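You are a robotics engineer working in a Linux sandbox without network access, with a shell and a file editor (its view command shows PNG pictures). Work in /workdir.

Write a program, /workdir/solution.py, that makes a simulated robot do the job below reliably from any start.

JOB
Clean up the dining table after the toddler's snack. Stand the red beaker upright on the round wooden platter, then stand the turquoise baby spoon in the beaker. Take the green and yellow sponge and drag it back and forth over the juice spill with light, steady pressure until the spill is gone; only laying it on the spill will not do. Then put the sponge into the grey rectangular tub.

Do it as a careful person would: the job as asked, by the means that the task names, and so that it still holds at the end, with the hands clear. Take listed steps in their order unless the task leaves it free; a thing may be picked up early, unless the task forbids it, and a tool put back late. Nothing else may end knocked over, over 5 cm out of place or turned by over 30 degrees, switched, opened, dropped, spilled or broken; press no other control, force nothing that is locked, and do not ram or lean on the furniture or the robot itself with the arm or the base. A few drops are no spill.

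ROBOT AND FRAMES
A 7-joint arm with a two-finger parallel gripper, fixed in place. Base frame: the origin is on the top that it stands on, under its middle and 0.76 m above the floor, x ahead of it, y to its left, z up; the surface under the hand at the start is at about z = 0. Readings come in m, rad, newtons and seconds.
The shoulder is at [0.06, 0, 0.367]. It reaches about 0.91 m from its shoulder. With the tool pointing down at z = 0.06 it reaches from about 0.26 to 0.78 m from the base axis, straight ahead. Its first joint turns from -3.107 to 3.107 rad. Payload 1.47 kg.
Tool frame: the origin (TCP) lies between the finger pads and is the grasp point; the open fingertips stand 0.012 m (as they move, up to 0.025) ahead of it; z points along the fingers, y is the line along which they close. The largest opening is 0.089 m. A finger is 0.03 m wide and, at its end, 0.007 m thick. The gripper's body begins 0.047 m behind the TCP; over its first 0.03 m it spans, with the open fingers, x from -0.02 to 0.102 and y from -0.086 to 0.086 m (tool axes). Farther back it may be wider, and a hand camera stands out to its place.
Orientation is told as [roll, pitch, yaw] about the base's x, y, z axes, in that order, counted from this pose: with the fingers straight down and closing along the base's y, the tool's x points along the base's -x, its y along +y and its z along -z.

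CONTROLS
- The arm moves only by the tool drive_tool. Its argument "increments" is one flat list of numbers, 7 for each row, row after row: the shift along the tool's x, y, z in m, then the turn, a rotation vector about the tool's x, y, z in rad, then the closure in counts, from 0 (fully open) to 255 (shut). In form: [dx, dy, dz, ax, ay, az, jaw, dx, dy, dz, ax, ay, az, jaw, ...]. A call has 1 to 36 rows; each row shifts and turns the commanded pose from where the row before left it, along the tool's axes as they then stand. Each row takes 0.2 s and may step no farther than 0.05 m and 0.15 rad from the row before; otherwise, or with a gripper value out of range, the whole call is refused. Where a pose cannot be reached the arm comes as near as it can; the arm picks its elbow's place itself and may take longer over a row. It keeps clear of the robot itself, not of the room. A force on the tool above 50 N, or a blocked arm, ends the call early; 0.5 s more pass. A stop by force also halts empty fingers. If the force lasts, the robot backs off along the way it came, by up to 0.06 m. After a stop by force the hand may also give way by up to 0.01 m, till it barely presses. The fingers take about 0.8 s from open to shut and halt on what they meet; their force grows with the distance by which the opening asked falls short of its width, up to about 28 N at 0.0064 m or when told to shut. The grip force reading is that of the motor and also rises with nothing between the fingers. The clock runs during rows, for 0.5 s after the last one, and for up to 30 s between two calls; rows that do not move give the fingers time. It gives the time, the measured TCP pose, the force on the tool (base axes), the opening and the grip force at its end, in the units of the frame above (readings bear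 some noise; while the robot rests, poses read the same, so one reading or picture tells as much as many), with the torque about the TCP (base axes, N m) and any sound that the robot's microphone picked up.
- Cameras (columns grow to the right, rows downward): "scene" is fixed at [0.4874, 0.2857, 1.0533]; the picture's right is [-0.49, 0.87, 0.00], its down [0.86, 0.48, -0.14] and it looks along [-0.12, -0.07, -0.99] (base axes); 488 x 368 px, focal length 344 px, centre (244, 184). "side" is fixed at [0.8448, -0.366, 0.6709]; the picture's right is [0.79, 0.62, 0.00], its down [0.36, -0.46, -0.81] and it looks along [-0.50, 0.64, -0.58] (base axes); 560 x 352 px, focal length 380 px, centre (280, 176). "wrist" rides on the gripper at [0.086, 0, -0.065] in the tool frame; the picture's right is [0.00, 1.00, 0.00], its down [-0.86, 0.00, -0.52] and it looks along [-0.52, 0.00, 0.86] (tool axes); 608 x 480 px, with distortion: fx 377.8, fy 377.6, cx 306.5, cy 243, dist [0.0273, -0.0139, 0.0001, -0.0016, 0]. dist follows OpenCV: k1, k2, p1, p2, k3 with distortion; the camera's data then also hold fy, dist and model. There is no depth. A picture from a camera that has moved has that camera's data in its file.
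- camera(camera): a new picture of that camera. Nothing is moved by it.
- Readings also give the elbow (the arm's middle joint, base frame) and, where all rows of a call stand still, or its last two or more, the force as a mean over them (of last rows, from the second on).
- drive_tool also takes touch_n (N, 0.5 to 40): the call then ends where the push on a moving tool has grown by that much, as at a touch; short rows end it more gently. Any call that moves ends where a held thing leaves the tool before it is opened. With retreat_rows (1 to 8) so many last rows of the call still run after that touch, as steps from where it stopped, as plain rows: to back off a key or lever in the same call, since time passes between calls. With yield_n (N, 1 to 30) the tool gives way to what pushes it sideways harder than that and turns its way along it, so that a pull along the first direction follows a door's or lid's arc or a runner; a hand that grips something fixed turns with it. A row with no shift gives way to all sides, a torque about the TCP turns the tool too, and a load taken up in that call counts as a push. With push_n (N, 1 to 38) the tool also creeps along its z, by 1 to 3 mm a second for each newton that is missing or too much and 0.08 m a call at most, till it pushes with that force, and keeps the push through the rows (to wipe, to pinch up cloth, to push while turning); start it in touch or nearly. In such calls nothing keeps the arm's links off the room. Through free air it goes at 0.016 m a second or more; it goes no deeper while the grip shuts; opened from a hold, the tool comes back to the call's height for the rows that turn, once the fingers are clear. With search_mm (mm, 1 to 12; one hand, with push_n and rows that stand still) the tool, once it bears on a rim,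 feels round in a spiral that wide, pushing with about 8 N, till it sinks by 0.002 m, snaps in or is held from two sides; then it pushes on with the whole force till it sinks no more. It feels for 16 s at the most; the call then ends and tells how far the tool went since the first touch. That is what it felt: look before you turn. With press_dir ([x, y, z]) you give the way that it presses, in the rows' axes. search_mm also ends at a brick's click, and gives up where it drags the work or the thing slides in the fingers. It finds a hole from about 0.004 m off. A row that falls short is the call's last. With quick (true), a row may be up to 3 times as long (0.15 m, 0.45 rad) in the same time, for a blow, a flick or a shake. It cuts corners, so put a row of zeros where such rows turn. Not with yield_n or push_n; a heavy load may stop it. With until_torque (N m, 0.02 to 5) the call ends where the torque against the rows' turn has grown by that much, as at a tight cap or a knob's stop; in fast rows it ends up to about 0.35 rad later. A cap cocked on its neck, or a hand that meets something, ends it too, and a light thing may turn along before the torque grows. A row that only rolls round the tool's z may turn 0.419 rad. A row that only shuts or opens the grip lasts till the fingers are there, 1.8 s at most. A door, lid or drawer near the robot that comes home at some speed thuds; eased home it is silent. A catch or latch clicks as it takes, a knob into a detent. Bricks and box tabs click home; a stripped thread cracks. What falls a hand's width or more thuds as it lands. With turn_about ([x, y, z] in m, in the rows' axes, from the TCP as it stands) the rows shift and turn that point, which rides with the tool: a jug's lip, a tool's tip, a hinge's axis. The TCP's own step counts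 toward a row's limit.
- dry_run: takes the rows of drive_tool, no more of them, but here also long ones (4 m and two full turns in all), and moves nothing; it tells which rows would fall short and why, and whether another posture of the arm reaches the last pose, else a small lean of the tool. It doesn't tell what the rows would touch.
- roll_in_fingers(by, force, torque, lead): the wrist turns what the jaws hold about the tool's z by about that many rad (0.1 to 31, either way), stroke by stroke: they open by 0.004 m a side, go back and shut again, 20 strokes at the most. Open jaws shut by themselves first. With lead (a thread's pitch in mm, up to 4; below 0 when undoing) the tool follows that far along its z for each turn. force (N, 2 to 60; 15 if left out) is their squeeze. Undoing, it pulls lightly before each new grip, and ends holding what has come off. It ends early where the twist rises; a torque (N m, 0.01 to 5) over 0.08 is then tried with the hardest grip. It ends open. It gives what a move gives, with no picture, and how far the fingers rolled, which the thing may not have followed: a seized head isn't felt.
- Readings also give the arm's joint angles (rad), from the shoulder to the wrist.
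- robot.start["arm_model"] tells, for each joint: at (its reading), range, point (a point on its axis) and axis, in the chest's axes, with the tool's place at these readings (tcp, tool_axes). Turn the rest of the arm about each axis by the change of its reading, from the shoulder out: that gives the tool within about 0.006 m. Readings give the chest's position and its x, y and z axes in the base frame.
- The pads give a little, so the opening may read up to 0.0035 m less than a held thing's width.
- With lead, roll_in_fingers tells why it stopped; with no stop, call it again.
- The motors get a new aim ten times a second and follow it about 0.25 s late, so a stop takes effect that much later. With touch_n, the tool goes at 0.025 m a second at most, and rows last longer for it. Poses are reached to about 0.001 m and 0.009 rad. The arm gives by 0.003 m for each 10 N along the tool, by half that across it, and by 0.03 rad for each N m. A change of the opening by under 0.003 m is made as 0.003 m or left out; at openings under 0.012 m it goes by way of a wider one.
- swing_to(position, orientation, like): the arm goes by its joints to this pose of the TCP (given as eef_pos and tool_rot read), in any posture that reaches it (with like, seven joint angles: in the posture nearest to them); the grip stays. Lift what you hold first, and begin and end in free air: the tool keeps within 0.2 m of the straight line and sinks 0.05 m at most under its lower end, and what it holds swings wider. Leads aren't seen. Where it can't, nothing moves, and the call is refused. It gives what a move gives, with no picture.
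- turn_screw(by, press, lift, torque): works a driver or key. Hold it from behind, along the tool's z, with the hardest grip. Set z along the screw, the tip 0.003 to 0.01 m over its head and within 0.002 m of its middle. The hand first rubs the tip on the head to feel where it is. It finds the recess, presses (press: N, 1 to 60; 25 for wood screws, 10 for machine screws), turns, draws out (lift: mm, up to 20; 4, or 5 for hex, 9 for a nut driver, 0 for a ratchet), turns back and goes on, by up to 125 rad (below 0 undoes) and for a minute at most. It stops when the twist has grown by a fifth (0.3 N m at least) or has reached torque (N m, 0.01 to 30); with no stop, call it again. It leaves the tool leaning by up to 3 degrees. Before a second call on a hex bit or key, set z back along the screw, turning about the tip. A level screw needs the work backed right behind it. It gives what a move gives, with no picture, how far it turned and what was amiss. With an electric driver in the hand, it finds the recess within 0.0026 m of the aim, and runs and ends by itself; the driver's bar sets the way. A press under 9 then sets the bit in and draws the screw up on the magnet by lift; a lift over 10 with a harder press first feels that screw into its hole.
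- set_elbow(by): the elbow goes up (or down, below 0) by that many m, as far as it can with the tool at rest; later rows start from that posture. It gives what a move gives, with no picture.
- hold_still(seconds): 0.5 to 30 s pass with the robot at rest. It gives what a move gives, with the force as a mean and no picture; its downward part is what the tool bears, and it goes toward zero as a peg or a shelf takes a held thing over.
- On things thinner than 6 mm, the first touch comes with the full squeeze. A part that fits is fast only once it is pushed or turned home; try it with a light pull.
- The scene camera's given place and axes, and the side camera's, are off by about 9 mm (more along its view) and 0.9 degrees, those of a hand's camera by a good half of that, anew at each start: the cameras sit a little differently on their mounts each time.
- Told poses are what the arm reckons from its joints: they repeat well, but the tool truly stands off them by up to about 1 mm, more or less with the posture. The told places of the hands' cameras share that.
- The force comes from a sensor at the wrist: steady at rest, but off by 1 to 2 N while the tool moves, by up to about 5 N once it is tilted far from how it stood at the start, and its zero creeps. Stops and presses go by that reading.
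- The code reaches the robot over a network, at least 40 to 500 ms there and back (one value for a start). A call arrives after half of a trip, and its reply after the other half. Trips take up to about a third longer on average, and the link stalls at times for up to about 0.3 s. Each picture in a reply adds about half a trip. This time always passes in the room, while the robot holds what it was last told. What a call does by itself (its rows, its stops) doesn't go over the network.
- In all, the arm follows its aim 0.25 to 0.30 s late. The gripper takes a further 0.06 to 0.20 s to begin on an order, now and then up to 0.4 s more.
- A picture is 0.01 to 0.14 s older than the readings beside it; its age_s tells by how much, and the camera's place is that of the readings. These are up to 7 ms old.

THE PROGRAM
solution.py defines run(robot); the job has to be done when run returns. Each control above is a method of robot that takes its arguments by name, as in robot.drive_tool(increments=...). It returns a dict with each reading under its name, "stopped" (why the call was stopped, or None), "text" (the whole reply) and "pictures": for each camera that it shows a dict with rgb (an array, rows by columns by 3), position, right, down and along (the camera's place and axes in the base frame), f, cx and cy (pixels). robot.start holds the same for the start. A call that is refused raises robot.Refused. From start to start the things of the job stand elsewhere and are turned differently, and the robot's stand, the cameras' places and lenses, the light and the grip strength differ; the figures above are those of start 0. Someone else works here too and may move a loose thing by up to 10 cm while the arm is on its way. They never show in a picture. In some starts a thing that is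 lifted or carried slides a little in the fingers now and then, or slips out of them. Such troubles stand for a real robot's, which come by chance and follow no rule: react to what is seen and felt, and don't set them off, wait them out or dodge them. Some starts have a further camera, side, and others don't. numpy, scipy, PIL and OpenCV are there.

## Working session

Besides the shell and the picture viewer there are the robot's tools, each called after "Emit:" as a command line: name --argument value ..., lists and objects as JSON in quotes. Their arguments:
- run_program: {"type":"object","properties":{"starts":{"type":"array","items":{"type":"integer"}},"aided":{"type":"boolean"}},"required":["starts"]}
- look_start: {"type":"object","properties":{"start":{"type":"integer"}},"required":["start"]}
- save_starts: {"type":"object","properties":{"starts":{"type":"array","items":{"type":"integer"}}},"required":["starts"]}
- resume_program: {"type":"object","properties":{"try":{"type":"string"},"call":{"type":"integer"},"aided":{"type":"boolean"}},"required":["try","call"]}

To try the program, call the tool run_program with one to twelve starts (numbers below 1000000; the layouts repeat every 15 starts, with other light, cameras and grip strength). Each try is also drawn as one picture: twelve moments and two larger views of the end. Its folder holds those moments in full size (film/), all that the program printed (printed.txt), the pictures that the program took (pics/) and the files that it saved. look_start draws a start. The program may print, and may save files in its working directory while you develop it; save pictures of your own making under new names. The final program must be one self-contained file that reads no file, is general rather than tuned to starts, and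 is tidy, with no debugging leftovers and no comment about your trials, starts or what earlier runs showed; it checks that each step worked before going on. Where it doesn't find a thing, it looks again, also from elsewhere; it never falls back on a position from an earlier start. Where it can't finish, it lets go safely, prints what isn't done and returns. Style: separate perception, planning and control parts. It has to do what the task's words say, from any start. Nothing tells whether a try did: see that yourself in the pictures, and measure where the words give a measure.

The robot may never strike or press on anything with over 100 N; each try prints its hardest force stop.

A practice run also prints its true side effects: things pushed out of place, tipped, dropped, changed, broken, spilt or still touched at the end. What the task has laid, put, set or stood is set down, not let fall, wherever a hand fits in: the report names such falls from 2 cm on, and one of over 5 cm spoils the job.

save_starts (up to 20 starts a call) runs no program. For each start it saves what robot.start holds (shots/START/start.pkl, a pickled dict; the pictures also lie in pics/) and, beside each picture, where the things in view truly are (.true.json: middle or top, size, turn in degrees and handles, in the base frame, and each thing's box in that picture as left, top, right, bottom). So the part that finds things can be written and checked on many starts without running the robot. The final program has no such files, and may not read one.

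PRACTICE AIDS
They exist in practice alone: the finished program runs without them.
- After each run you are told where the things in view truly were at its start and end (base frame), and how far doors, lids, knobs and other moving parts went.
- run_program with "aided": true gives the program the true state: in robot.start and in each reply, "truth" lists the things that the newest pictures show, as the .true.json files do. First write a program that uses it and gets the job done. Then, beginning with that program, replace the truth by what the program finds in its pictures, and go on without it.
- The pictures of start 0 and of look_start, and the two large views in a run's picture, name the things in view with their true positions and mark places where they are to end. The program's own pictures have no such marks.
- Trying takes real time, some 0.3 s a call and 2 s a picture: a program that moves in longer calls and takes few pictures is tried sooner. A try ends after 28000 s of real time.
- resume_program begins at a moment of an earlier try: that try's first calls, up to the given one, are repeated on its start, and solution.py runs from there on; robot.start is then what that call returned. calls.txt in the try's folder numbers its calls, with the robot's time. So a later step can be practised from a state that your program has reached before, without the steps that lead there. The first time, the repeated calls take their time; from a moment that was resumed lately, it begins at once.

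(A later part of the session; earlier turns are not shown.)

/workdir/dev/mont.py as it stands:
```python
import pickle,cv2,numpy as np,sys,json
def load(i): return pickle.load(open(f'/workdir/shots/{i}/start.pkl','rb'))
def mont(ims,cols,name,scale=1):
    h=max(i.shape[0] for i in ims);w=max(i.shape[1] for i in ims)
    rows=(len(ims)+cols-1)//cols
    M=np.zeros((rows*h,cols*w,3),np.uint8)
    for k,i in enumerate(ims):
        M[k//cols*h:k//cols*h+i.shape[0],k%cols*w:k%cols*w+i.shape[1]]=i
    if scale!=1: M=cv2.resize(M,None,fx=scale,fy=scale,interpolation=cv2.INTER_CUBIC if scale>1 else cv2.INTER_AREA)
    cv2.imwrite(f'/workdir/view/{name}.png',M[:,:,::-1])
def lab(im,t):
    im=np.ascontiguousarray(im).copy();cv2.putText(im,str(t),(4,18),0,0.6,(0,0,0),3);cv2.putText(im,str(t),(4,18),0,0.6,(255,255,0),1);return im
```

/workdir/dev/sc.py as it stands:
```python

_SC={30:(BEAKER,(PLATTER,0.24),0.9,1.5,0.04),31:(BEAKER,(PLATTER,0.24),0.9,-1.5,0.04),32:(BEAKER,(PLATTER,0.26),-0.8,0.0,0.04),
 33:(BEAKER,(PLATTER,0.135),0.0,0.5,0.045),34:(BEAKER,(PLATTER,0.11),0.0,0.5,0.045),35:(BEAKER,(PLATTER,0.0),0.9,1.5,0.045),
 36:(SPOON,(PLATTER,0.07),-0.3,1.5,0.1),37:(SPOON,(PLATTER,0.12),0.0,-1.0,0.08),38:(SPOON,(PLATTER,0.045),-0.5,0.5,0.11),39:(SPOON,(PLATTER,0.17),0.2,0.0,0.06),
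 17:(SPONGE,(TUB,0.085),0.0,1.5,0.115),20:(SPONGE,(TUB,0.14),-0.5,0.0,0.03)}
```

View /workdir/view/a.png

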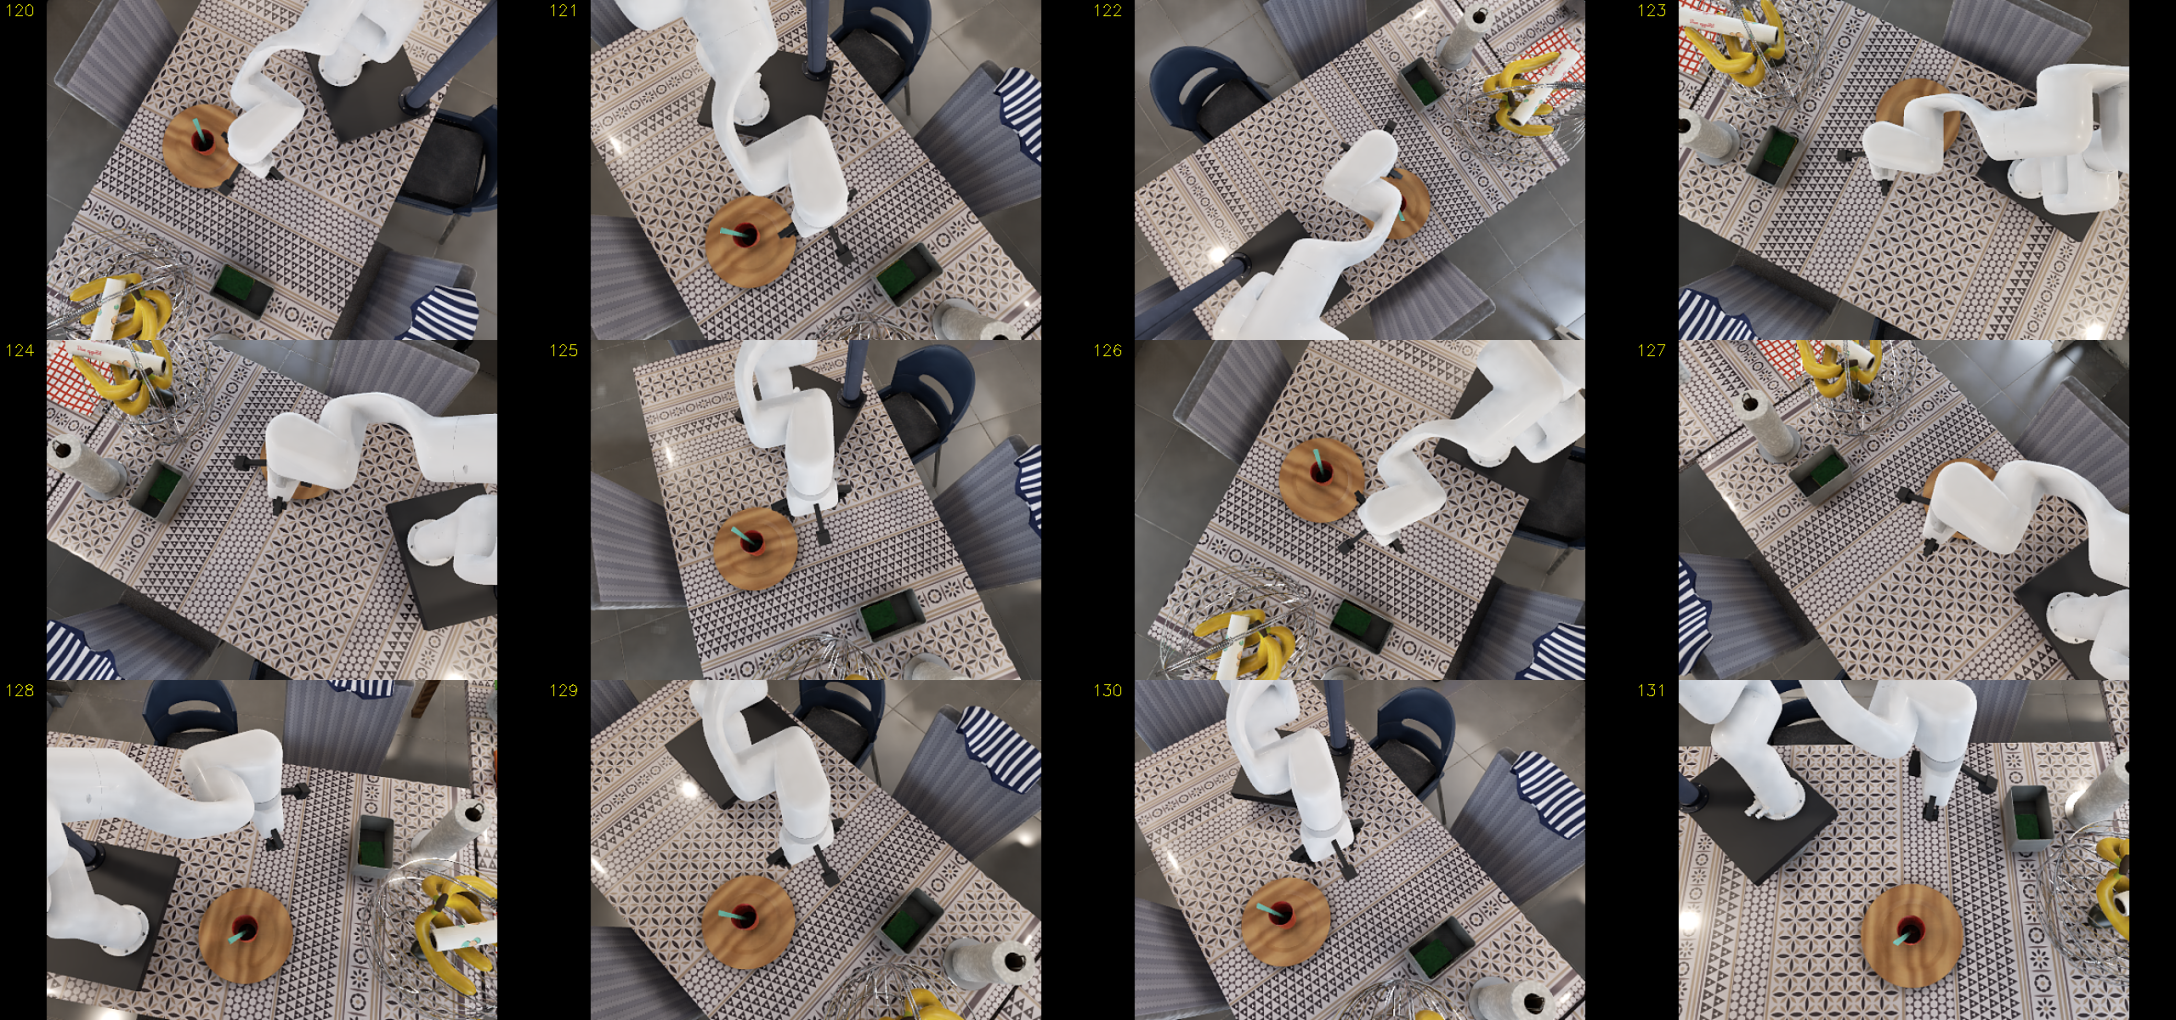

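```bash
cd /workdir; ls parts dev; cat mk.sh
```

```text
dev:
common.py
e.py
ed.py
ends.py
faults.py
faults2.py
g.py
hooks.py
inhand.py
lg.sh
lib0.py
mont.py
mounts.pkl
o.py
p.py
sc.py
sol.py
solution_017.py
solution_019.py
t_cal.py
t_col.py
t_find.py
t_mc.py
t_plan.py
t_plan2.py
t_red.py
t_scene.py
t_spill.py
t_spill2.py
t_spill3.py
t_spill4.py
t_tub.py
v.py
v2.py

parts:
00_head.py
10_view.py
20_find.py
30_plan.py
40_control.py
50_job.py
#!/bin/bash
# mk.sh [final|faults]
cd /workdir; cat parts/*.py > solution.py; [ "$1" = final ] || cat dev/hooks.py >> solution.py; [ "$1" = faults ] && cat dev/faults.py dev/sc.py >> solution.py; python -B -c "import solution"
```

```bash
cd /workdir; wc -l solution.py; cat parts/20_find.py; cat dev/t_red.py
```

```text
1598 solution.py
# ======================================================================================
# Perception: things
# ======================================================================================

DIRECTIONS = ring(1.0, 0.0, 48)[:, :2]


def red_mask(view):
    red, yellow, _ = view.tones
    return (red > 0.35) & (red - yellow > 0.25)


def turquoise_mask(view):
    red, yellow, _ = view.tones
    return (red < -0.2) & (yellow < -0.42 * red) & (yellow > 0.3 * red)


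def sponge_mask(view):
    red, yellow, _ = view.tones
    return (yellow > 0.12) & (yellow - red > 0.36) & (yellow > -0.42 * red) & (red < 0.25 * yellow)


def amber_mask(view, strength=0.42):
    red, yellow, _ = view.tones
    return (red + yellow > strength) & (red > 0.35 * yellow) & (red < 1.4 * yellow)


def rounded_rectangle(length, width, corner, z):
    centres = lattice(*[(corner - side / 2, side / 2 - corner) for side in (length, width)], [0.0])
    return (centres[:, None] + ring(corner, z, 12)).reshape(-1, 3)


@dataclass(eq=False)
class Kind:
    """What a thing looks like, and the ways in which it can rest on a level surface."""
    name: str
    hull: np.ndarray
    mask: object
    rests: dict

    def resting(self, rest, x, y, heading, floor=0.0):
        rotation = turn(UP * heading) @ turn(self.rests[rest])
        return Pose(np.array([x, y, floor - (self.hull @ rotation[2]).min()]), rotation)

    @cached_property
    def faces(self):
        return np.unique(ConvexHull(self.hull).equations.round(6), axis=0)


FLAT = {"flat": np.zeros(3)}
BEAKER_TAPER = np.arctan((BEAKER_RIM_RADIUS - BEAKER_FOOT_RADIUS) / BEAKER_HEIGHT)
BEAKER = Kind("beaker",
              np.vstack([ring(BEAKER_FOOT_RADIUS, -BEAKER_HEIGHT / 2),
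                         ring(BEAKER_RIM_RADIUS, BEAKER_HEIGHT / 2)]),
              red_mask, {**FLAT, "on its side": np.array([0.0, np.pi / 2 - BEAKER_TAPER, 0.0])})
PLATTER = Kind("platter",
               np.vstack([ring(0.08, -PLATTER_HEIGHT / 2, 48),
                          ring(PLATTER_RADIUS, PLATTER_HEIGHT / 2, 48)]),
               amber_mask, FLAT)
SPOON_TIP = np.array([SPOON_LENGTH / 2, 0.0, 0.0])
SPOON = Kind("spoon",
             np.vstack([lattice([0.0], (-0.0066, 0.0066), (-0.003, 0.002)) - SPOON_TIP,
                        ring(1.0, 0.001) * [0.023, 0.0134, 1.0] - [0.023, 0.0, 0.0] + SPOON_TIP]),
             turquoise_mask, FLAT)
SPONGE = Kind("sponge",
              np.vstack([rounded_rectangle(*SPONGE_SIZE[:2], 0.0075, side * SPONGE_SIZE[2] / 2)
                         for side in (-1, 1)]),
              sponge_mask, {**FLAT, "on its side": np.array([np.pi / 2, 0.0, 0.0]),
                            "on its end": np.array([0.0, np.pi / 2, 0.0])})
TUB_RIM = rounded_rectangle(*TUB_SIZE[:2], 0.008, TUB_SIZE[2] / 2)
TUB = Kind("tub", np.vstack([TUB_RIM, TUB_RIM * [0.92, 0.88, -1.0]]), None, FLAT)


@dataclass
class Sighting:
    """A thing at a pose; the score tells how well that fits the picture, from 0 to 1."""
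    kind: Kind
    pose: Pose
    rest: str = "flat"
    score: float = 1.0
    misfit: np.ndarray | float = 0.0

    @property
    def position(self):
        return self.pose.position

    @property
    def points(self):
        return self.pose.apply(self.kind.hull)

    @property
    def floor(self):
        return float(self.points[:, 2].min())

    @property
    def heading(self):
        return azimuth_of(self.pose.rotation @ turn(self.kind.rests[self.rest])[0])

    def placed(self, frame):
        """The same thing, with its pose taken as told in that frame."""
        return replace(self, pose=frame @ self.pose)

    def distances(self, points):
        """How far these points lie outside the thing, at the least."""
        faces = self.kind.faces
        return (self.pose.inverse().apply(points) @ faces[:, :3].T + faces[:, 3]).max(axis=-1)

    def offset(self, other):
        """How far another sighting of the same thing stands out of this one."""
        return float(self.distances(other.points).max())


class Silhouette:
    """A patch of colour, told by how far it extends in each direction of the picture."""

    def __init__(self, view, pixels, allowance=0.0):
        self.view, self.pixels = view, pixels
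        self.extent = (pixels @ DIRECTIONS.T).max(axis=0) + 0.5 + allowance

    @cached_property
    def clear(self):
        return self.view.clear_area()

    def hidden(self, points):
        """The directions in which the outline of this shape can't be seen."""
        pixels = self.view.project(points)
        return sample_pixels(self.clear, pixels[(pixels @ DIRECTIONS.T).argmax(axis=0)]) < 0.5

    def misfit(self, points, hidden):
        excess = (self.view.project(points) @ DIRECTIONS.T).max(axis=0) - self.extent
        return np.where(hidden, np.minimum(excess, 0.0), excess)

    def overlap(self, points):
        """How well patch and shape cover each other, from 0 to 1."""
        whole = self.view.outline(points)
        seen = np.zeros(whole.shape, np.uint8)
        seen = cv2.fillConvexPoly(seen, cv2.convexHull(self.pixels), 1) > 0
        either = ((whole | seen) & self.clear).sum()
        return float((whole & seen & self.clear).sum() / max(either, 1))

    def fit(self, hull, pose_of, guess, spread):
        """The pose, of those that `pose_of` gives, in which the hull has this outline."""
        guess, spread = np.array(guess, float), np.array(spread, float)

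        def misfit(values, hidden):
            return np.r_[self.misfit(pose_of(values).apply(hull), hidden) / 1.5,
                         (values - guess) / spread]

        values = guess
        for loss in ("soft_l1", "cauchy"):
            result = least_squares(misfit, values, args=(self.hidden(pose_of(values).apply(hull)),),
                                   x_scale=spread, loss=loss, max_nfev=25, ftol=1e-3)
            values = result.x
        return pose_of(values), result.cost


def opened(mask, size):
    kernel = cv2.getStructuringElement(cv2.MORPH_ELLIPSE, (size, size))
    return cv2.morphologyEx(mask.astype(np.uint8), cv2.MORPH_OPEN, kernel)


def silhouettes(view, mask):
    """The mask's patches, largest first."""
    mask = cv2.morphologyEx(mask.astype(np.uint8), cv2.MORPH_CLOSE, np.ones((3, 3), np.uint8))
    contours, _ = cv2.findContours(mask, cv2.RETR_EXTERNAL, cv2.CHAIN_APPROX_NONE)
    contours = sorted(contours, key=cv2.contourArea, reverse=True)
    return [Silhouette(view, contour[:, 0]) for contour in contours[:12]
            if cv2.contourArea(contour) >= 12]


def patches_of(kind, view):
    """The patches of a thing's colour, without the specks of the cloth's pattern."""
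    size = 5 if kind is PLATTER else 1 if kind is SPOON and view.tool is None else 3
    return silhouettes(view, opened(kind.mask(view), size))


def patch_at(sighting, view):
    """All of the thing's colour that reaches into its expected outline, or None."""
    region = grown(view.outline(sighting.points), 10)
    parts = [patch.pixels for patch in patches_of(sighting.kind, view)
             if cv2.contourArea(patch.pixels) > 80 and sample_pixels(region, patch.pixels).any()]
    return Silhouette(view, np.vstack(parts)) if parts else None


def within_reach(point):
    return 0.1 < plan_distance(point, ARM_AXIS) < 0.97


def find_coloured(kind, view, floor_at=lambda point: 0.0):
    """Everything in the view that looks like this kind of thing, best first."""
    length = np.ptp(kind.hull, axis=0).max()
    found = []
    for patch in patches_of(kind, view):
        spots = view.cast(patch.pixels, np.ptp(kind.hull[:, 2]) / 2)
        (x, y), sides, degrees = cv2.minAreaRect(spots[:, :2].astype(np.float32))
        if not (0.4 * length < max(sides) < 2.2 * length and within_reach((x, y))):
            continue
        along = np.radians(degrees) + (np.pi / 2 if sides[1] > sides[0] else 0.0)
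        floor, fits = floor_at((x, y)), []
        for rest in kind.rests:
            is_round = rest == "flat" and kind in (BEAKER, PLATTER)
            turns = (0.0,) if is_round else (0.0, np.pi / 2 if kind is SPONGE else np.pi)
            for heading in along + np.array(turns):
                pose, cost = patch.fit(kind.hull, lambda values: kind.resting(rest, *values, floor),
                                       [x, y, heading], [0.1, 0.1, 2.0])
                fits.append((cost if rest == "flat" else 1.3 * cost + 4.0, rest, pose))
        _, rest, pose = min(fits, key=lambda fit: fit[0])
        points = pose.apply(kind.hull)
        score = patch.overlap(points) * min(1.0, 1.3 - patch.hidden(points).mean())
        if kind is SPONGE and np.mean(view.tones[0][view.outline(points)] < -0.25) < 0.3:
            score *= 0.75 if view.tool is None else 0.85
        found.append(Sighting(kind, pose, rest, score))
    return sorted(found, key=lambda sighting: -sighting.score)


def follow(sighting, view):
    """The thing as this view shows it; None if it is seen not to rest about where it was."""
    if not view.shows(sighting.points):
        return sighting
    patch = patch_at(sighting, view)
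    if patch is None:
        return None

    def moved(values):
        return Pose(sighting.position + [*values[:2], 0.0],
                    turn(UP * values[2]) @ sighting.pose.rotation)

    pose, _ = patch.fit(sighting.kind.hull, moved, np.zeros(3), [0.01, 0.01, 0.2])
    score = patch.overlap(pose.apply(sighting.kind.hull))
    return replace(sighting, pose=pose, score=score) if score > 0.6 else None


def follow_in_hand(held, view, may_have_slid):
    """The held thing, in the tool frame, as the hand camera shows it; None if it sits badly.

    Only a change of the outline since the last look counts, so that a squeezed or
    imperfectly known shape isn't taken for a slide.
    """
    expected = held.placed(view.tool)
    if not view.shows(expected.points):
        return held
    patch = patch_at(expected, view)
    if patch is None:
        return None
    pads, pose = Pose(pad_centre(view.width), np.eye(3)), expected.pose

    def slid(values):
        slide = Pose(np.array([values[0], 0.0, values[1]]), turn([0.0, values[2], 0.0]))
        return view.tool @ pads @ slide @ pads.inverse() @ held.pose

    if may_have_slid:
        mended = Silhouette(view, patch.pixels, held.misfit)
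        pose, _ = mended.fit(held.kind.hull, slid, np.zeros(3), [0.004, 0.004, 0.1])
    points = pose.apply(held.kind.hull)
    seen = replace(held, pose=view.tool.inverse() @ pose, score=patch.overlap(points),
                   misfit=patch.misfit(points, patch.hidden(points)))
    return seen if seen.score > 0.5 and seen.distances(pads.position) < 0.02 else None


def tub_likeness(view):
    """About 1 on the tub's dull greenish grey, and below 0 on the pale pinkish cloth."""
    red, yellow, light = (cv2.GaussianBlur(tone, (0, 0), 1.0) for tone in view.tones)
    likeness = np.clip((yellow - red) / 0.07, -1.0, 1.0) + np.clip(0.55 - light, -0.4, 0.2)
    return np.where(np.hypot(red, yellow) < 0.16, likeness, -0.5).astype(np.float32)


def fit_tub(pose, view):
    """Moves the tub's outline from this pose to where it parts grey from cloth best."""
    likeness, clear = tub_likeness(view), view.clear_area().astype(np.float32)
    per_metre = view.focal[0] / np.linalg.norm(pose.apply(TUB_RIM[0]) - view.pose.position)

    def contrasts(values, band):
        corners = view.project(TUB.resting("flat", *values).apply(TUB.hull))
        corners = cv2.convexHull(corners.astype(np.float32))[:, 0].astype(float)
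        corners = np.vstack([corners, corners[:1]])
        run = np.r_[0.0, np.cumsum(np.linalg.norm(np.diff(corners, axis=0), axis=1))]
        steps = np.linspace(0.0, run[-1], 241)
        edge = np.c_[np.interp(steps, run, corners[:, 0]), np.interp(steps, run, corners[:, 1])]
        outward = np.gradient(edge, steps, axis=0)[:, ::-1] * [1.0, -1.0]
        across = np.linspace(0.15, 1.0, 4)[:, None, None] * max(band * per_metre, 2.0) * outward
        sides = np.array([edge - across, edge + across])
        inside, outside = sample_pixels(likeness, sides).mean(axis=1)
        return (inside - outside)[sample_pixels(clear, sides).min(axis=(0, 1)) > 0.9]

    values = np.array([*pose.position[:2], pose.heading])
    for band in (0.015, 0.004):
        simplex = values + np.vstack([np.zeros(3), np.diag([1.0, 1.0, 12.0])]) * band / 2
        values = minimize(lambda v: -contrasts(v, band).sum(), values, method="Nelder-Mead",
                          options={"initial_simplex": simplex, "xatol": 3e-4, "fatol": 1.0}).x
    edge = contrasts(values, 0.006)
    score = float(np.mean(edge > 0.3)) if len(edge) > 40 else 0.0
    return Sighting(TUB, TUB.resting("flat", *values), score=score)


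def find_tubs(view):
    """Dark grey rectangles of the tub's size with cloth on all four sides, best first."""
    centre, half = (view.aim, 0.3) if view.tool is not None else (ARM_AXIS, 1.08)
    grid = Grid(at_height(centre, TUB_SIZE[2]), half, 0.005)
    clear = view.clear_area()
    likeness = tub_likeness(view) * clear
    maps = [view.redraw(image, grid) for image in (likeness * (view.tones[2] < 0.7), likeness)]
    x, y = np.moveaxis(Grid(np.zeros(3), 0.14, grid.step).points[..., :2], 2, 0)
    headings, scores = np.radians(np.arange(0, 180, 10)), []

    def mean_over(image, region):
        return cv2.filter2D(image, -1, (region / region.sum()).astype(np.float32))

    for heading in headings:
        along, across = (x * a[0] + y * a[1] for a in (level(heading), level(heading + np.pi / 2)))
        between = np.abs(along) < TUB_SIZE[0] / 2, np.abs(across) < TUB_SIZE[1] / 2
        strips = [(np.abs(side * axis - size / 2 - 0.025) < 0.015) & span for side in (-1, 1)
                  for axis, size, span in zip((along, across), TUB_SIZE, between[::-1])]
        around = np.max([mean_over(maps[1], strip) for strip in strips], axis=0)
        scores.append(mean_over(maps[0], between[0] & between[1]) - np.maximum(around, -0.2))
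    best = np.max(scores, axis=0)
    peaks = np.argwhere((best == ndimage.maximum_filter(best, 21)) & (best > 0.3))
    found = []
    for row, column in sorted(peaks, key=lambda peak: -best[tuple(peak)])[:3]:
        heading = headings[np.argmax([score[row, column] for score in scores])]
        seen = fit_tub(TUB.resting("flat", *grid.point(column, row)[:2], heading), view)
        seen.score *= min(1.0, 0.4 + best[row, column])
        found += [seen] * within_reach(seen.position)
    return sorted(found, key=lambda sighting: -sighting.score)


def find(kind, view, floor_at):
    if kind is TUB:
        return find_tubs(view)
    return find_coloured(kind, view) if kind is PLATTER else find_coloured(kind, view, floor_at)


def amber_cells(view, grid, strength, things):
    """The cells of the bare table that show an amber tint of this strength."""
    mask = amber_mask(view, strength) & view.clear_area()
    for thing in things:
        mask &= ~grown(view.outline(thing.points), 10 if view.tool is None else 20)
    return view.redraw(mask, grid) > 0.5


def find_spill(view, near, radius, things):
    """The middle of the amber film on the cloth that is nearest to this spot, or None."""
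    grid = Grid(at_height(near, 0.0), radius + 0.06, 0.002)
    tint = view.redraw(view.tones[0] + view.tones[1], grid)
    least = 0.34 if view.tool is None else 0.26
    wet = ndimage.binary_closing(amber_cells(view, grid, least, things), iterations=2)
    labels, count = ndimage.label(opened(wet, 9))
    patches = [labels == label for label in range(1, count + 1)]
    middles = [grid.points[cells].mean(axis=0) for cells in patches
               if 0.0006 < cells.sum() * grid.step ** 2 < 0.02
               and least + 0.08 < np.median(tint[cells]) < 1.1]
    return min((middle for middle in middles if plan_distance(middle, near) < radius),
               key=lambda middle: plan_distance(middle, near), default=None)


def wet_spots(view, spill, things):
    """The wet spots at and around the spill, without the narrow tan lines of the cloth."""
    grid = Grid(spill, SPILL_RADIUS, 0.002)
    spots = grid.points[opened(amber_cells(view, grid, 0.2, things), 5) > 0]
    return spots[np.linalg.norm(spots - spill, axis=1) < SPILL_RADIUS]


def spoon_reaches_into(beaker, view):
    """Whether the held spoon enters the beaker's mouth and is hidden by its near wall."""
    mask = opened(turquoise_mask(view), 3) > 0
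    mouth = view.outline(beaker.pose.apply(ring(BEAKER_RIM_RADIUS, BEAKER_HEIGHT / 2)))
    wall = view.outline(beaker.points) & ~grown(mouth, 15)
    return bool(mask[wall].sum() < 0.15 * mask[mouth].sum())


def spoon_stands_in(beaker, view):
    """Whether a turquoise handle rises out of the beaker's mouth, leaning on its rim."""
    foot = beaker.position - UP * BEAKER_HEIGHT / 2
    mask = turquoise_mask(view)
    mouth = view.outline(foot + ring(BEAKER_RIM_RADIUS, BEAKER_HEIGHT))
    handles = [foot + ring(BEAKER_RIM_RADIUS - 0.005 + slope * rise, BEAKER_HEIGHT + rise, 120)
               for slope in (0.0, 0.2, 0.4, 0.6) for rise in np.linspace(-0.015, 0.035, 11)]
    cover = view.sample(grown(mask, 1), np.array(handles)).reshape(4, 11, -1).mean(axis=1)
    room = view.outline(np.vstack([beaker.points, foot + ring(0.085, 0.135)]))
    nearby = view.outline(foot + ring(0.15, BEAKER_HEIGHT))
    return bool(cover.max() > 0.85 and (mask & mouth).any()
                and (mask & room).sum() > 0.85 * (mask & nearby).sum())


def looks_into(tub, view):
    """Whether the place of the tub's mouth shows plain walls and not the cloth's pattern."""
    shade = cv2.GaussianBlur(np.log(view.grey + 10), (0, 0), 1.2)
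    mouth = view.outline(tub.pose.apply(TUB_RIM * [0.9, 0.86, 1.0])) & view.clear_area()
    return bool(np.sum(np.hypot(*np.gradient(shade))[mouth] > 0.06) <= 0.3 * mouth.sum())


def sponge_lies_in(tub, view):
    """Whether the sponge shows through the tub's mouth, and none of it beside it."""
    mask = opened(sponge_mask(view), 3) > 0
    mouth = view.outline(tub.pose.apply(TUB_RIM))
    beside = view.outline(tub.pose.apply(TUB_RIM * [1.5, 1.8, 1.0])) & ~grown(mouth, 3)
    return bool(mask[mouth].mean() > 0.06 and mask[beside].sum() < 0.1 * mask[mouth].sum())


import re,multiprocessing as mp
from common import *
def r0(v):
    r,y,l=v.tones; return (r>0.35)&(r-y>0.25)
def r1(v):
    r,y,l=v.tones; return r0(v)&((r*l>0.18)|(r>0.9))
s0=sponge_mask
def s1(v):
    r,y,l=v.tones; return s0(v)&((l>0.35)|(r<-0.25))
TNM={'beaker':'red beaker','sponge':'sponge'}
def one(d):
    r=d.split('/')[-1]; out=[]; L=open(d+'/log.txt').read().split('\n'); pick=None
    for i,l in enumerate(L):
        m=re.search(r'PIC (\d+)',l)
        if m: p=int(m[1])
        if l.startswith('> pick'): pick=l.split()[-1]; c=0
        if 'squared_up' in l or l.startswith('!'): pick=None
        if pick in TNM and re.search(r'= (follow|locate) <'+pick+' flat',l):
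            k=KINDS[pick]; v=lw(r,p); T=np.array(v.T[TNM[pick]]['centre']); row=[]
            for f in ((r0,r1) if k is BEAKER else (s0,s1)):
                k.mask=f
                s=follow(v.things[k],v) if c else find_coloured(k,v)[0]
                row+=[1e3*plan_distance(s.position,T),s.score] if s else [99,0]
            out.append((pick,c,r,p,*row)); c+=1
    return out
if __name__=='__main__':
    with mp.Pool(2) as P: R=sum(P.map(one,sorted(glob.glob('/workdir/runs/01[468]_*'))),[])
    np.set_printoptions(precision=2)
    for k in TNM:
        for c in range(3):
            A=np.array([x[4:] for x in R if x[:2]==(k,c)]); W=max((x for x in R if x[:2]==(k,c)),key=lambda x:x[6])
            print(k,c,len(A),'err med/p90/max',np.percentile(A[:,0],[50,90,100]),np.percentile(A[:,2],[50,90,100]),'score min/p10',np.percentile(A[:,1],[0,10]),np.percentile(A[:,3],[0,10]),W[2:4])
```

```bash
cd /workdir; cat parts/00_head.py parts/10_view.py; cat dev/common.py dev/t_scene.py
```

```text
"""Clears the table after a snack: beaker onto the platter, spoon into the beaker,
spill wiped up with the sponge, sponge into the tub.

The parts are geometry, perception, planning, control and the job that joins them.
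Lengths are in m and angles in rad, in the base frame unless said otherwise.
"""
import contextlib
import itertools
from collections import namedtuple
from dataclasses import dataclass, replace
from functools import cache, cached_property

import cv2
import numpy as np
from scipy import ndimage
from scipy.optimize import least_squares, minimize
from scipy.spatial import ConvexHull
from scipy.spatial.transform import Rotation

# ======================================================================================
# Geometry
# ======================================================================================

UP = np.array([0.0, 0.0, 1.0])
FINGERS_DOWN = np.diag([-1.0, 1.0, -1.0])
ARM_AXIS = np.array([0.06, 0.0, 0.0])
PLATE_X, PLATE_Y, PLATE_Z = (-0.14, 0.14), (-0.129, 0.216), (0.07, 0.101)  # the robot's base

BEAKER_HEIGHT, BEAKER_FOOT_RADIUS, BEAKER_RIM_RADIUS = 0.085, 0.027, 0.0343
BEAKER_FLOOR = 0.004
PLATTER_RADIUS, PLATTER_HEIGHT, PLATTER_FLOOR = 0.13, 0.02, 0.006
SPOON_LENGTH = 0.15
SPONGE_SIZE = np.array([0.0943, 0.0646, 0.032])
TUB_SIZE = np.array([0.16, 0.10, 0.09])
TUB_WALL = 0.003
SPILL_RADIUS = 0.1  # with room for what the sponge pushes aside
FULL_OPENING, SPONGE_OPENING, SPOON_OPENING = 0.0889, 0.072, 0.04
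FINGER_HALF_WIDTH = 0.015


def wrap(angle):
    return (angle + np.pi) % (2 * np.pi) - np.pi


def turn(vector):
    return Rotation.from_rotvec(vector).as_matrix()


def turn_vector(matrix):
    return Rotation.from_matrix(matrix).as_rotvec()


def level(azimuth):
    return np.array([np.cos(azimuth), np.sin(azimuth), 0.0])


def azimuth_of(vector):
    return float(np.arctan2(vector[1], vector[0]))


def bearing_of(point):
    return azimuth_of(point - ARM_AXIS)


def plan_distance(a, b):
    return float(np.hypot(a[0] - b[0], a[1] - b[1]))


def at_height(point, z):
    return np.array([point[0], point[1], z], float)


def ramp(value, start, end):
    """0 up to `start`, then growing so that it is 1 at `end`."""
    return max(0.0, float((value - start) / (end - start)))


def ring(radius, z, count=36):
    angles = np.arange(count) * 2 * np.pi / count
    return np.c_[radius * np.cos(angles), radius * np.sin(angles), np.full(count, z)]


def lattice(*axes):
    return np.array(list(itertools.product(*axes)), float)


def hand_rotation(heading, pitch=0.0):
    """Fingers down, hand camera towards `heading`, fingers swung that way by `pitch`."""
    return turn(UP * (heading - np.pi)) @ FINGERS_DOWN @ turn([0.0, pitch, 0.0])


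def finger_reach(width):
    """How far the fingertips stand ahead of the TCP at this opening."""
    return float(np.interp(width, [0.0, 0.014, 0.034, 0.06, 0.075, 0.089],
                           [0.0246, 0.0254, 0.0249, 0.0212, 0.0173, 0.0124]))


def pad_centre(width):
    return np.array([0.0, 0.0, finger_reach(width) - 0.008])


@dataclass
class Pose:
    position: np.ndarray
    rotation: np.ndarray

    def __matmul__(self, other):
        return Pose(self.apply(other.position), self.rotation @ other.rotation)

    def apply(self, points):
        return np.asarray(points, float) @ self.rotation.T + self.position

    def inverse(self):
        return Pose(-self.rotation.T @ self.position, self.rotation.T)

    def shifted(self, offset):
        return Pose(self.position + offset, self.rotation)

    def gap(self, other):
        """The distance and the angle to another pose."""
        return (float(np.linalg.norm(other.position - self.position)),
                float(np.linalg.norm(turn_vector(self.rotation.T @ other.rotation))))

    def towards(self, other, share):
        rotation = self.rotation @ turn(share * turn_vector(self.rotation.T @ other.rotation))
        return Pose(self.position + share * (other.position - self.position), rotation)

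    @property
    def heading(self):
        return azimuth_of(self.rotation[:, 0])


def pose_with(local, point, rotation):
    """The pose, so turned, that brings one of its own points to a point of the room."""
    return Pose(point - rotation @ np.asarray(local, float), rotation)


# ======================================================================================
# Perception: cameras
# ======================================================================================

PLATE_POINTS = lattice(np.linspace(*PLATE_X, 57), np.linspace(*PLATE_Y, 69), PLATE_Z)


class Grid:
    """A square, level raster onto which pictures are redrawn as if seen from above."""

    def __init__(self, centre, half, step):
        offsets = np.arange(-round(half / step), round(half / step) + 1) * step
        x, y = np.meshgrid(offsets, offsets)
        self.points = np.dstack([x, y, np.zeros_like(x)]) + centre
        self.step = step

    def point(self, column, row):
        return self.points[0, 0] + self.step * np.array([column, row, 0.0])


def sample_pixels(image, pixels):
    """The image's values at these columns and rows; zero outside it."""
    return ndimage.map_coordinates(np.asarray(image, np.float32),
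                                   [pixels[..., 1], pixels[..., 0]], order=1)


def grown(mask, pixels):
    return ndimage.maximum_filter(mask, 2 * pixels + 1)


class View:
    """A picture with its camera's geometry; for the hand camera also the tool's state."""

    def __init__(self, picture, mount=np.zeros(6), white=None, tool=None, width=None):
        self.rgb = np.ascontiguousarray(picture["rgb"], np.uint8)
        self.focal = np.array([picture["f"], picture.get("fy", picture["f"])], float)
        self.middle = np.array([picture["cx"], picture["cy"]], float) - 0.5
        self.lens = np.array(picture.get("dist", np.zeros(5)), float)
        axes = np.column_stack([picture[name] for name in ("right", "down", "along")])
        self.told = Pose(np.array(picture["position"], float), turn(turn_vector(axes)))
        self.white, self.tool, self.width = white, tool, width
        self.covered = np.zeros(self.rgb.shape[:2], bool)
        self.remount(mount)

    def remount(self, mount):
        """Corrects the told place by a shift and a turn in the camera's own axes."""
        self.pose = self.told @ Pose(mount[:3], turn(mount[3:]))

    def _distort(self, flat):
        k1, k2, p1, p2, k3 = self.lens
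        x, y = flat[..., 0], flat[..., 1]
        r2 = np.minimum(x * x + y * y, 2.0)
        radial = 1 + r2 * (k1 + r2 * (k2 + r2 * k3))
        return np.stack([x * radial + 2 * p1 * x * y + p2 * (r2 + 2 * x * x),
                         y * radial + 2 * p2 * x * y + p1 * (r2 + 2 * y * y)], axis=-1)

    def project(self, points):
        local = self.pose.inverse().apply(points)
        flat = np.clip(local[..., :2] / np.maximum(local[..., 2:], 1e-3), -5.0, 5.0)
        return self._distort(flat) * self.focal + self.middle

    def cast(self, pixels, z):
        """Where the rays through these pixels meet the level plane at height z."""
        seen = (np.asarray(pixels, float) - self.middle) / self.focal
        flat = seen
        for _ in range(4):
            flat = flat + seen - self._distort(flat)
        rays = np.concatenate([flat, np.ones_like(flat[..., :1])], -1) @ self.pose.rotation.T
        drop = self.pose.position[2] - z
        return self.pose.position + rays * drop / np.maximum(-rays[..., 2:], 1e-3)

    def redraw(self, image, grid):
        pixels = self.project(grid.points).astype(np.float32)
        return cv2.remap(image.astype(np.float32), pixels, None, cv2.INTER_LINEAR)

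    def sample(self, image, points):
        return sample_pixels(image, self.project(points))

    def outline(self, points):
        """The mask of the convex hull of these points in the picture."""
        mask = np.zeros(self.rgb.shape[:2], np.uint8)
        hull = cv2.convexHull(np.round(self.project(points)).astype(np.int32))
        return cv2.fillConvexPoly(mask, hull, 1) > 0

    def cover(self, points):
        """Marks the pixels that a convex shape with these points hides."""
        local = self.pose.inverse().apply(points)
        in_sight = np.abs(local[:, :2]).max(axis=1) < 1.5 * local[:, 2]
        if in_sight.any():
            self.covered |= grown(self.outline(points[in_sight]), 8)

    def shows(self, points, share=0.35):
        """Whether enough of the place of this shape is in sight to judge it."""
        outline = self.outline(points)
        return (outline & self.clear_area()).sum() > share * outline.sum()

    def clear_area(self, margin=0.002):
        """The pixels that are not at the border, behind a finger or otherwise covered."""
        clear = np.pad(~self.covered[3:-3, 3:-3], 3)
        if self.tool is None:
            return clear
        tip, inner = finger_reach(self.width) + margin, self.width / 2 - margin
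        across = (-FINGER_HALF_WIDTH - margin, FINGER_HALF_WIDTH + margin)
        sections = ((0.008, 0.0), (0.015, 0.014), (0.024, 0.034))
        for side, (thickness, back) in itertools.product((-1, 1), sections):
            outer = inner + thickness + 2 * margin
            block = lattice(across, (side * inner, side * outer), (tip - back, -0.05))
            clear &= ~self.outline(self.tool.apply(block))
        return clear

    @cached_property
    def grey(self):
        return self.rgb.mean(axis=2, dtype=np.float32)

    @cached_property
    def smooth(self):
        return cv2.GaussianBlur(self.rgb.astype(np.float32), (0, 0), 0.7)

    def cloth_white(self):
        pale = self.smooth[self.smooth.min(axis=2) >= 0.72 * self.smooth.max(axis=2)]
        pale = pale if len(pale) > 500 else self.smooth.reshape(-1, 3)
        shade = pale.sum(axis=1)
        low, high = np.percentile(shade, [70, 90])
        return np.median(pale[(shade >= low) & (shade <= high)], axis=0)

    @cached_property
    def tones(self):
        """Log red/green, log green/blue and brightness, relative to the cloth's white."""
        white = self.cloth_white() if self.white is None else self.white
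        red, green, blue = np.moveaxis(self.smooth / np.maximum(white, 1.0) + 0.04, 2, 0)
        return np.log(red / green), np.log(green / blue), (red + green + blue) / 3

    @property
    def aim(self):
        """The spot of the table in the upper middle of the picture."""
        return self.cast(self.middle * [1.0, 0.75], 0.0)


def best_match(image, patch):
    """The column and row at which the patch fits the image best, and how well."""
    scores = cv2.matchTemplate(image, patch, cv2.TM_CCOEFF_NORMED)
    row, column = np.unravel_index(np.argmax(scores), scores.shape)
    if not (0 < row < scores.shape[0] - 1 and 0 < column < scores.shape[1] - 1):
        return np.array([column, row], float), 0.0
    lines = (scores[row, column - 1:column + 2], scores[row - 1:row + 2, column])
    fine = [(a - c) / (2 * min(a - 2 * b + c, -1e-6)) for a, b, c in lines]
    return np.array([column, row]) + fine, float(scores[row, column])


def match_table_pattern(first, second):
    """Pairs of pixels that show the same spot of the tablecloth in two views."""
    grid = Grid((first.aim + second.aim) / 2, 0.22, 0.001)
    maps, valid = [], []
    for view in (first, second):
        seen = view.redraw(view.clear_area(0.012), grid) > 0.99
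        shade = view.redraw(np.log(view.grey + 10), grid)
        valid.append(ndimage.minimum_filter(seen, 15))
        maps.append((shade - cv2.GaussianBlur(shade, (0, 0), 5)) * valid[-1])
    place, _ = best_match(maps[1][50:-50, 50:-50], maps[0][90:-90, 90:-90])
    right, down = np.round(place - 40).astype(int)
    half, wide = 18, 24
    pairs = []
    for row, column in itertools.product(range(70, len(maps[0]) - 70, 20), repeat=2):
        here = np.s_[row - half:row + half + 1, column - half:column + half + 1]
        there = np.s_[row + down - wide:row + down + wide + 1,
                      column + right - wide:column + right + wide + 1]
        if not (valid[0][here].all() and valid[1][there].all()) or maps[0][here].std() < 0.08:
            continue
        place, score = best_match(maps[1][there], maps[0][here])
        if score > 0.85:
            moved = place - (wide - half) + (column + right, row + down)
            pairs.append((first.project(grid.point(column, row)),
                          second.project(grid.point(*moved))))
    return np.array(pairs).reshape(-1, 2, 2)


def calibrate_hand_camera(views):
    """The mounting error under which all views show the flat tablecloth alike, or None."""
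    spread = np.array([0.008] * 3 + [0.012] * 3)
    mount = np.zeros(6)

    def misfit(candidate, matches):
        for view in views:
            view.remount(candidate)
        gaps = [a.cast(pairs[:, 0], 0.0) - b.cast(pairs[:, 1], 0.0) for a, b, pairs in matches]
        return np.r_[np.vstack(gaps)[:, :2].ravel() / 0.001, candidate / spread]

    for loss in ("soft_l1", "cauchy"):
        matches = [(a, b, match_table_pattern(a, b)) for a, b in itertools.combinations(views, 2)
                   if plan_distance(a.aim, b.aim) < 0.25]
        if sum(len(pairs) > 10 for _, _, pairs in matches) < 3:
            return None
        mount = least_squares(misfit, mount, args=(matches,), x_scale=spread, loss=loss).x
        error = np.median(np.abs(misfit(mount, matches)))
    return mount if error < 0.6 else None


import sys,glob,pickle,json,time;sys.path.insert(0,'/workdir/dev')
from mont import *
src=''.join(open(f).read() for f in sorted(glob.glob('/workdir/parts/*.py')))
open('/workdir/dev/sol.py','w').write(src)
from sol import *
import sol
def toolpose(st): return Pose(np.array(st['eef_pos']),Rotation.from_euler('xyz',st['tool_rot']).as_matrix()@FINGERS_DOWN)
def lv(f,mount=np.zeros(6)):
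    D=pickle.load(open(f,'rb'))
    if 'wrist' in f: v=View(D['pic'],mount,D.get('white'),toolpose(D['state']),D['state']['width']); v.cover(PLATE_POINTS)
    else: v=View(D['pic'])
    v.T=D['truth']; v.name=f.split('/')[-2][9:]+' '+f.split('/')[-1][:-4]; return v
RUNS=sorted(glob.glob('/workdir/runs/007_*'),key=lambda s:int(s.split('start')[1]))
np.set_printoptions(precision=1,suppress=True,linewidth=200)
KINDS={k.name:k for k in (BEAKER,PLATTER,SPOON,SPONGE,TUB)}
def lw(run,n):
    f=f'/workdir/runs/{run}/{n:02d}_wrist.pkl'; D=pickle.load(open(f,'rb')); v=lv(f,D['mount']); h=D['held']
    if v.white is None and n>5: v.white=np.median([lv(f[:-12]+'%02d_wrist.pkl'%i).cloth_white() for i in (1,3,5)],axis=0)
    v.held=h and Sighting(KINDS[h[0]],Pose(h[1],h[2]),h[3]); v.state=D['state']
    v.things={KINDS[k]:Sighting(KINDS[k],Pose(t[0],t[1]),t[2]) for k,t in D['things'].items()}; return v
from t_find import *
def shot(i,cam):
    s=load(i)
    if cam not in s['pictures']: return None
    v=View(s['pictures'][cam]); v.T={}
    for c in s['pictures']:
        v.T.update({t['name']:t for t in json.load(open(f'/workdir/shots/{i}/pics/000_{c}.true.json'))['things']})
    return v
if __name__=='__main__':
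  for cam in ('scene','side'):
    for i in range(40):
        v=shot(i,cam)
        if v is None: continue
        o=[];t=time.time()
        for k in (BEAKER,PLATTER,SPOON,SPONGE):
            f=find_coloured(k,v)
            o.append('%-28s'%(' '.join('%.0f/%.0f/%.2f%s'%(*err(s,v.T),s.score,'' if s.rest=='flat' else 'S') for s in f[:2]) if TN[k.name] in v.T else '?'))
        print(cam,'%2d'%i,*o,'%.1f'%(time.time()-t))
```

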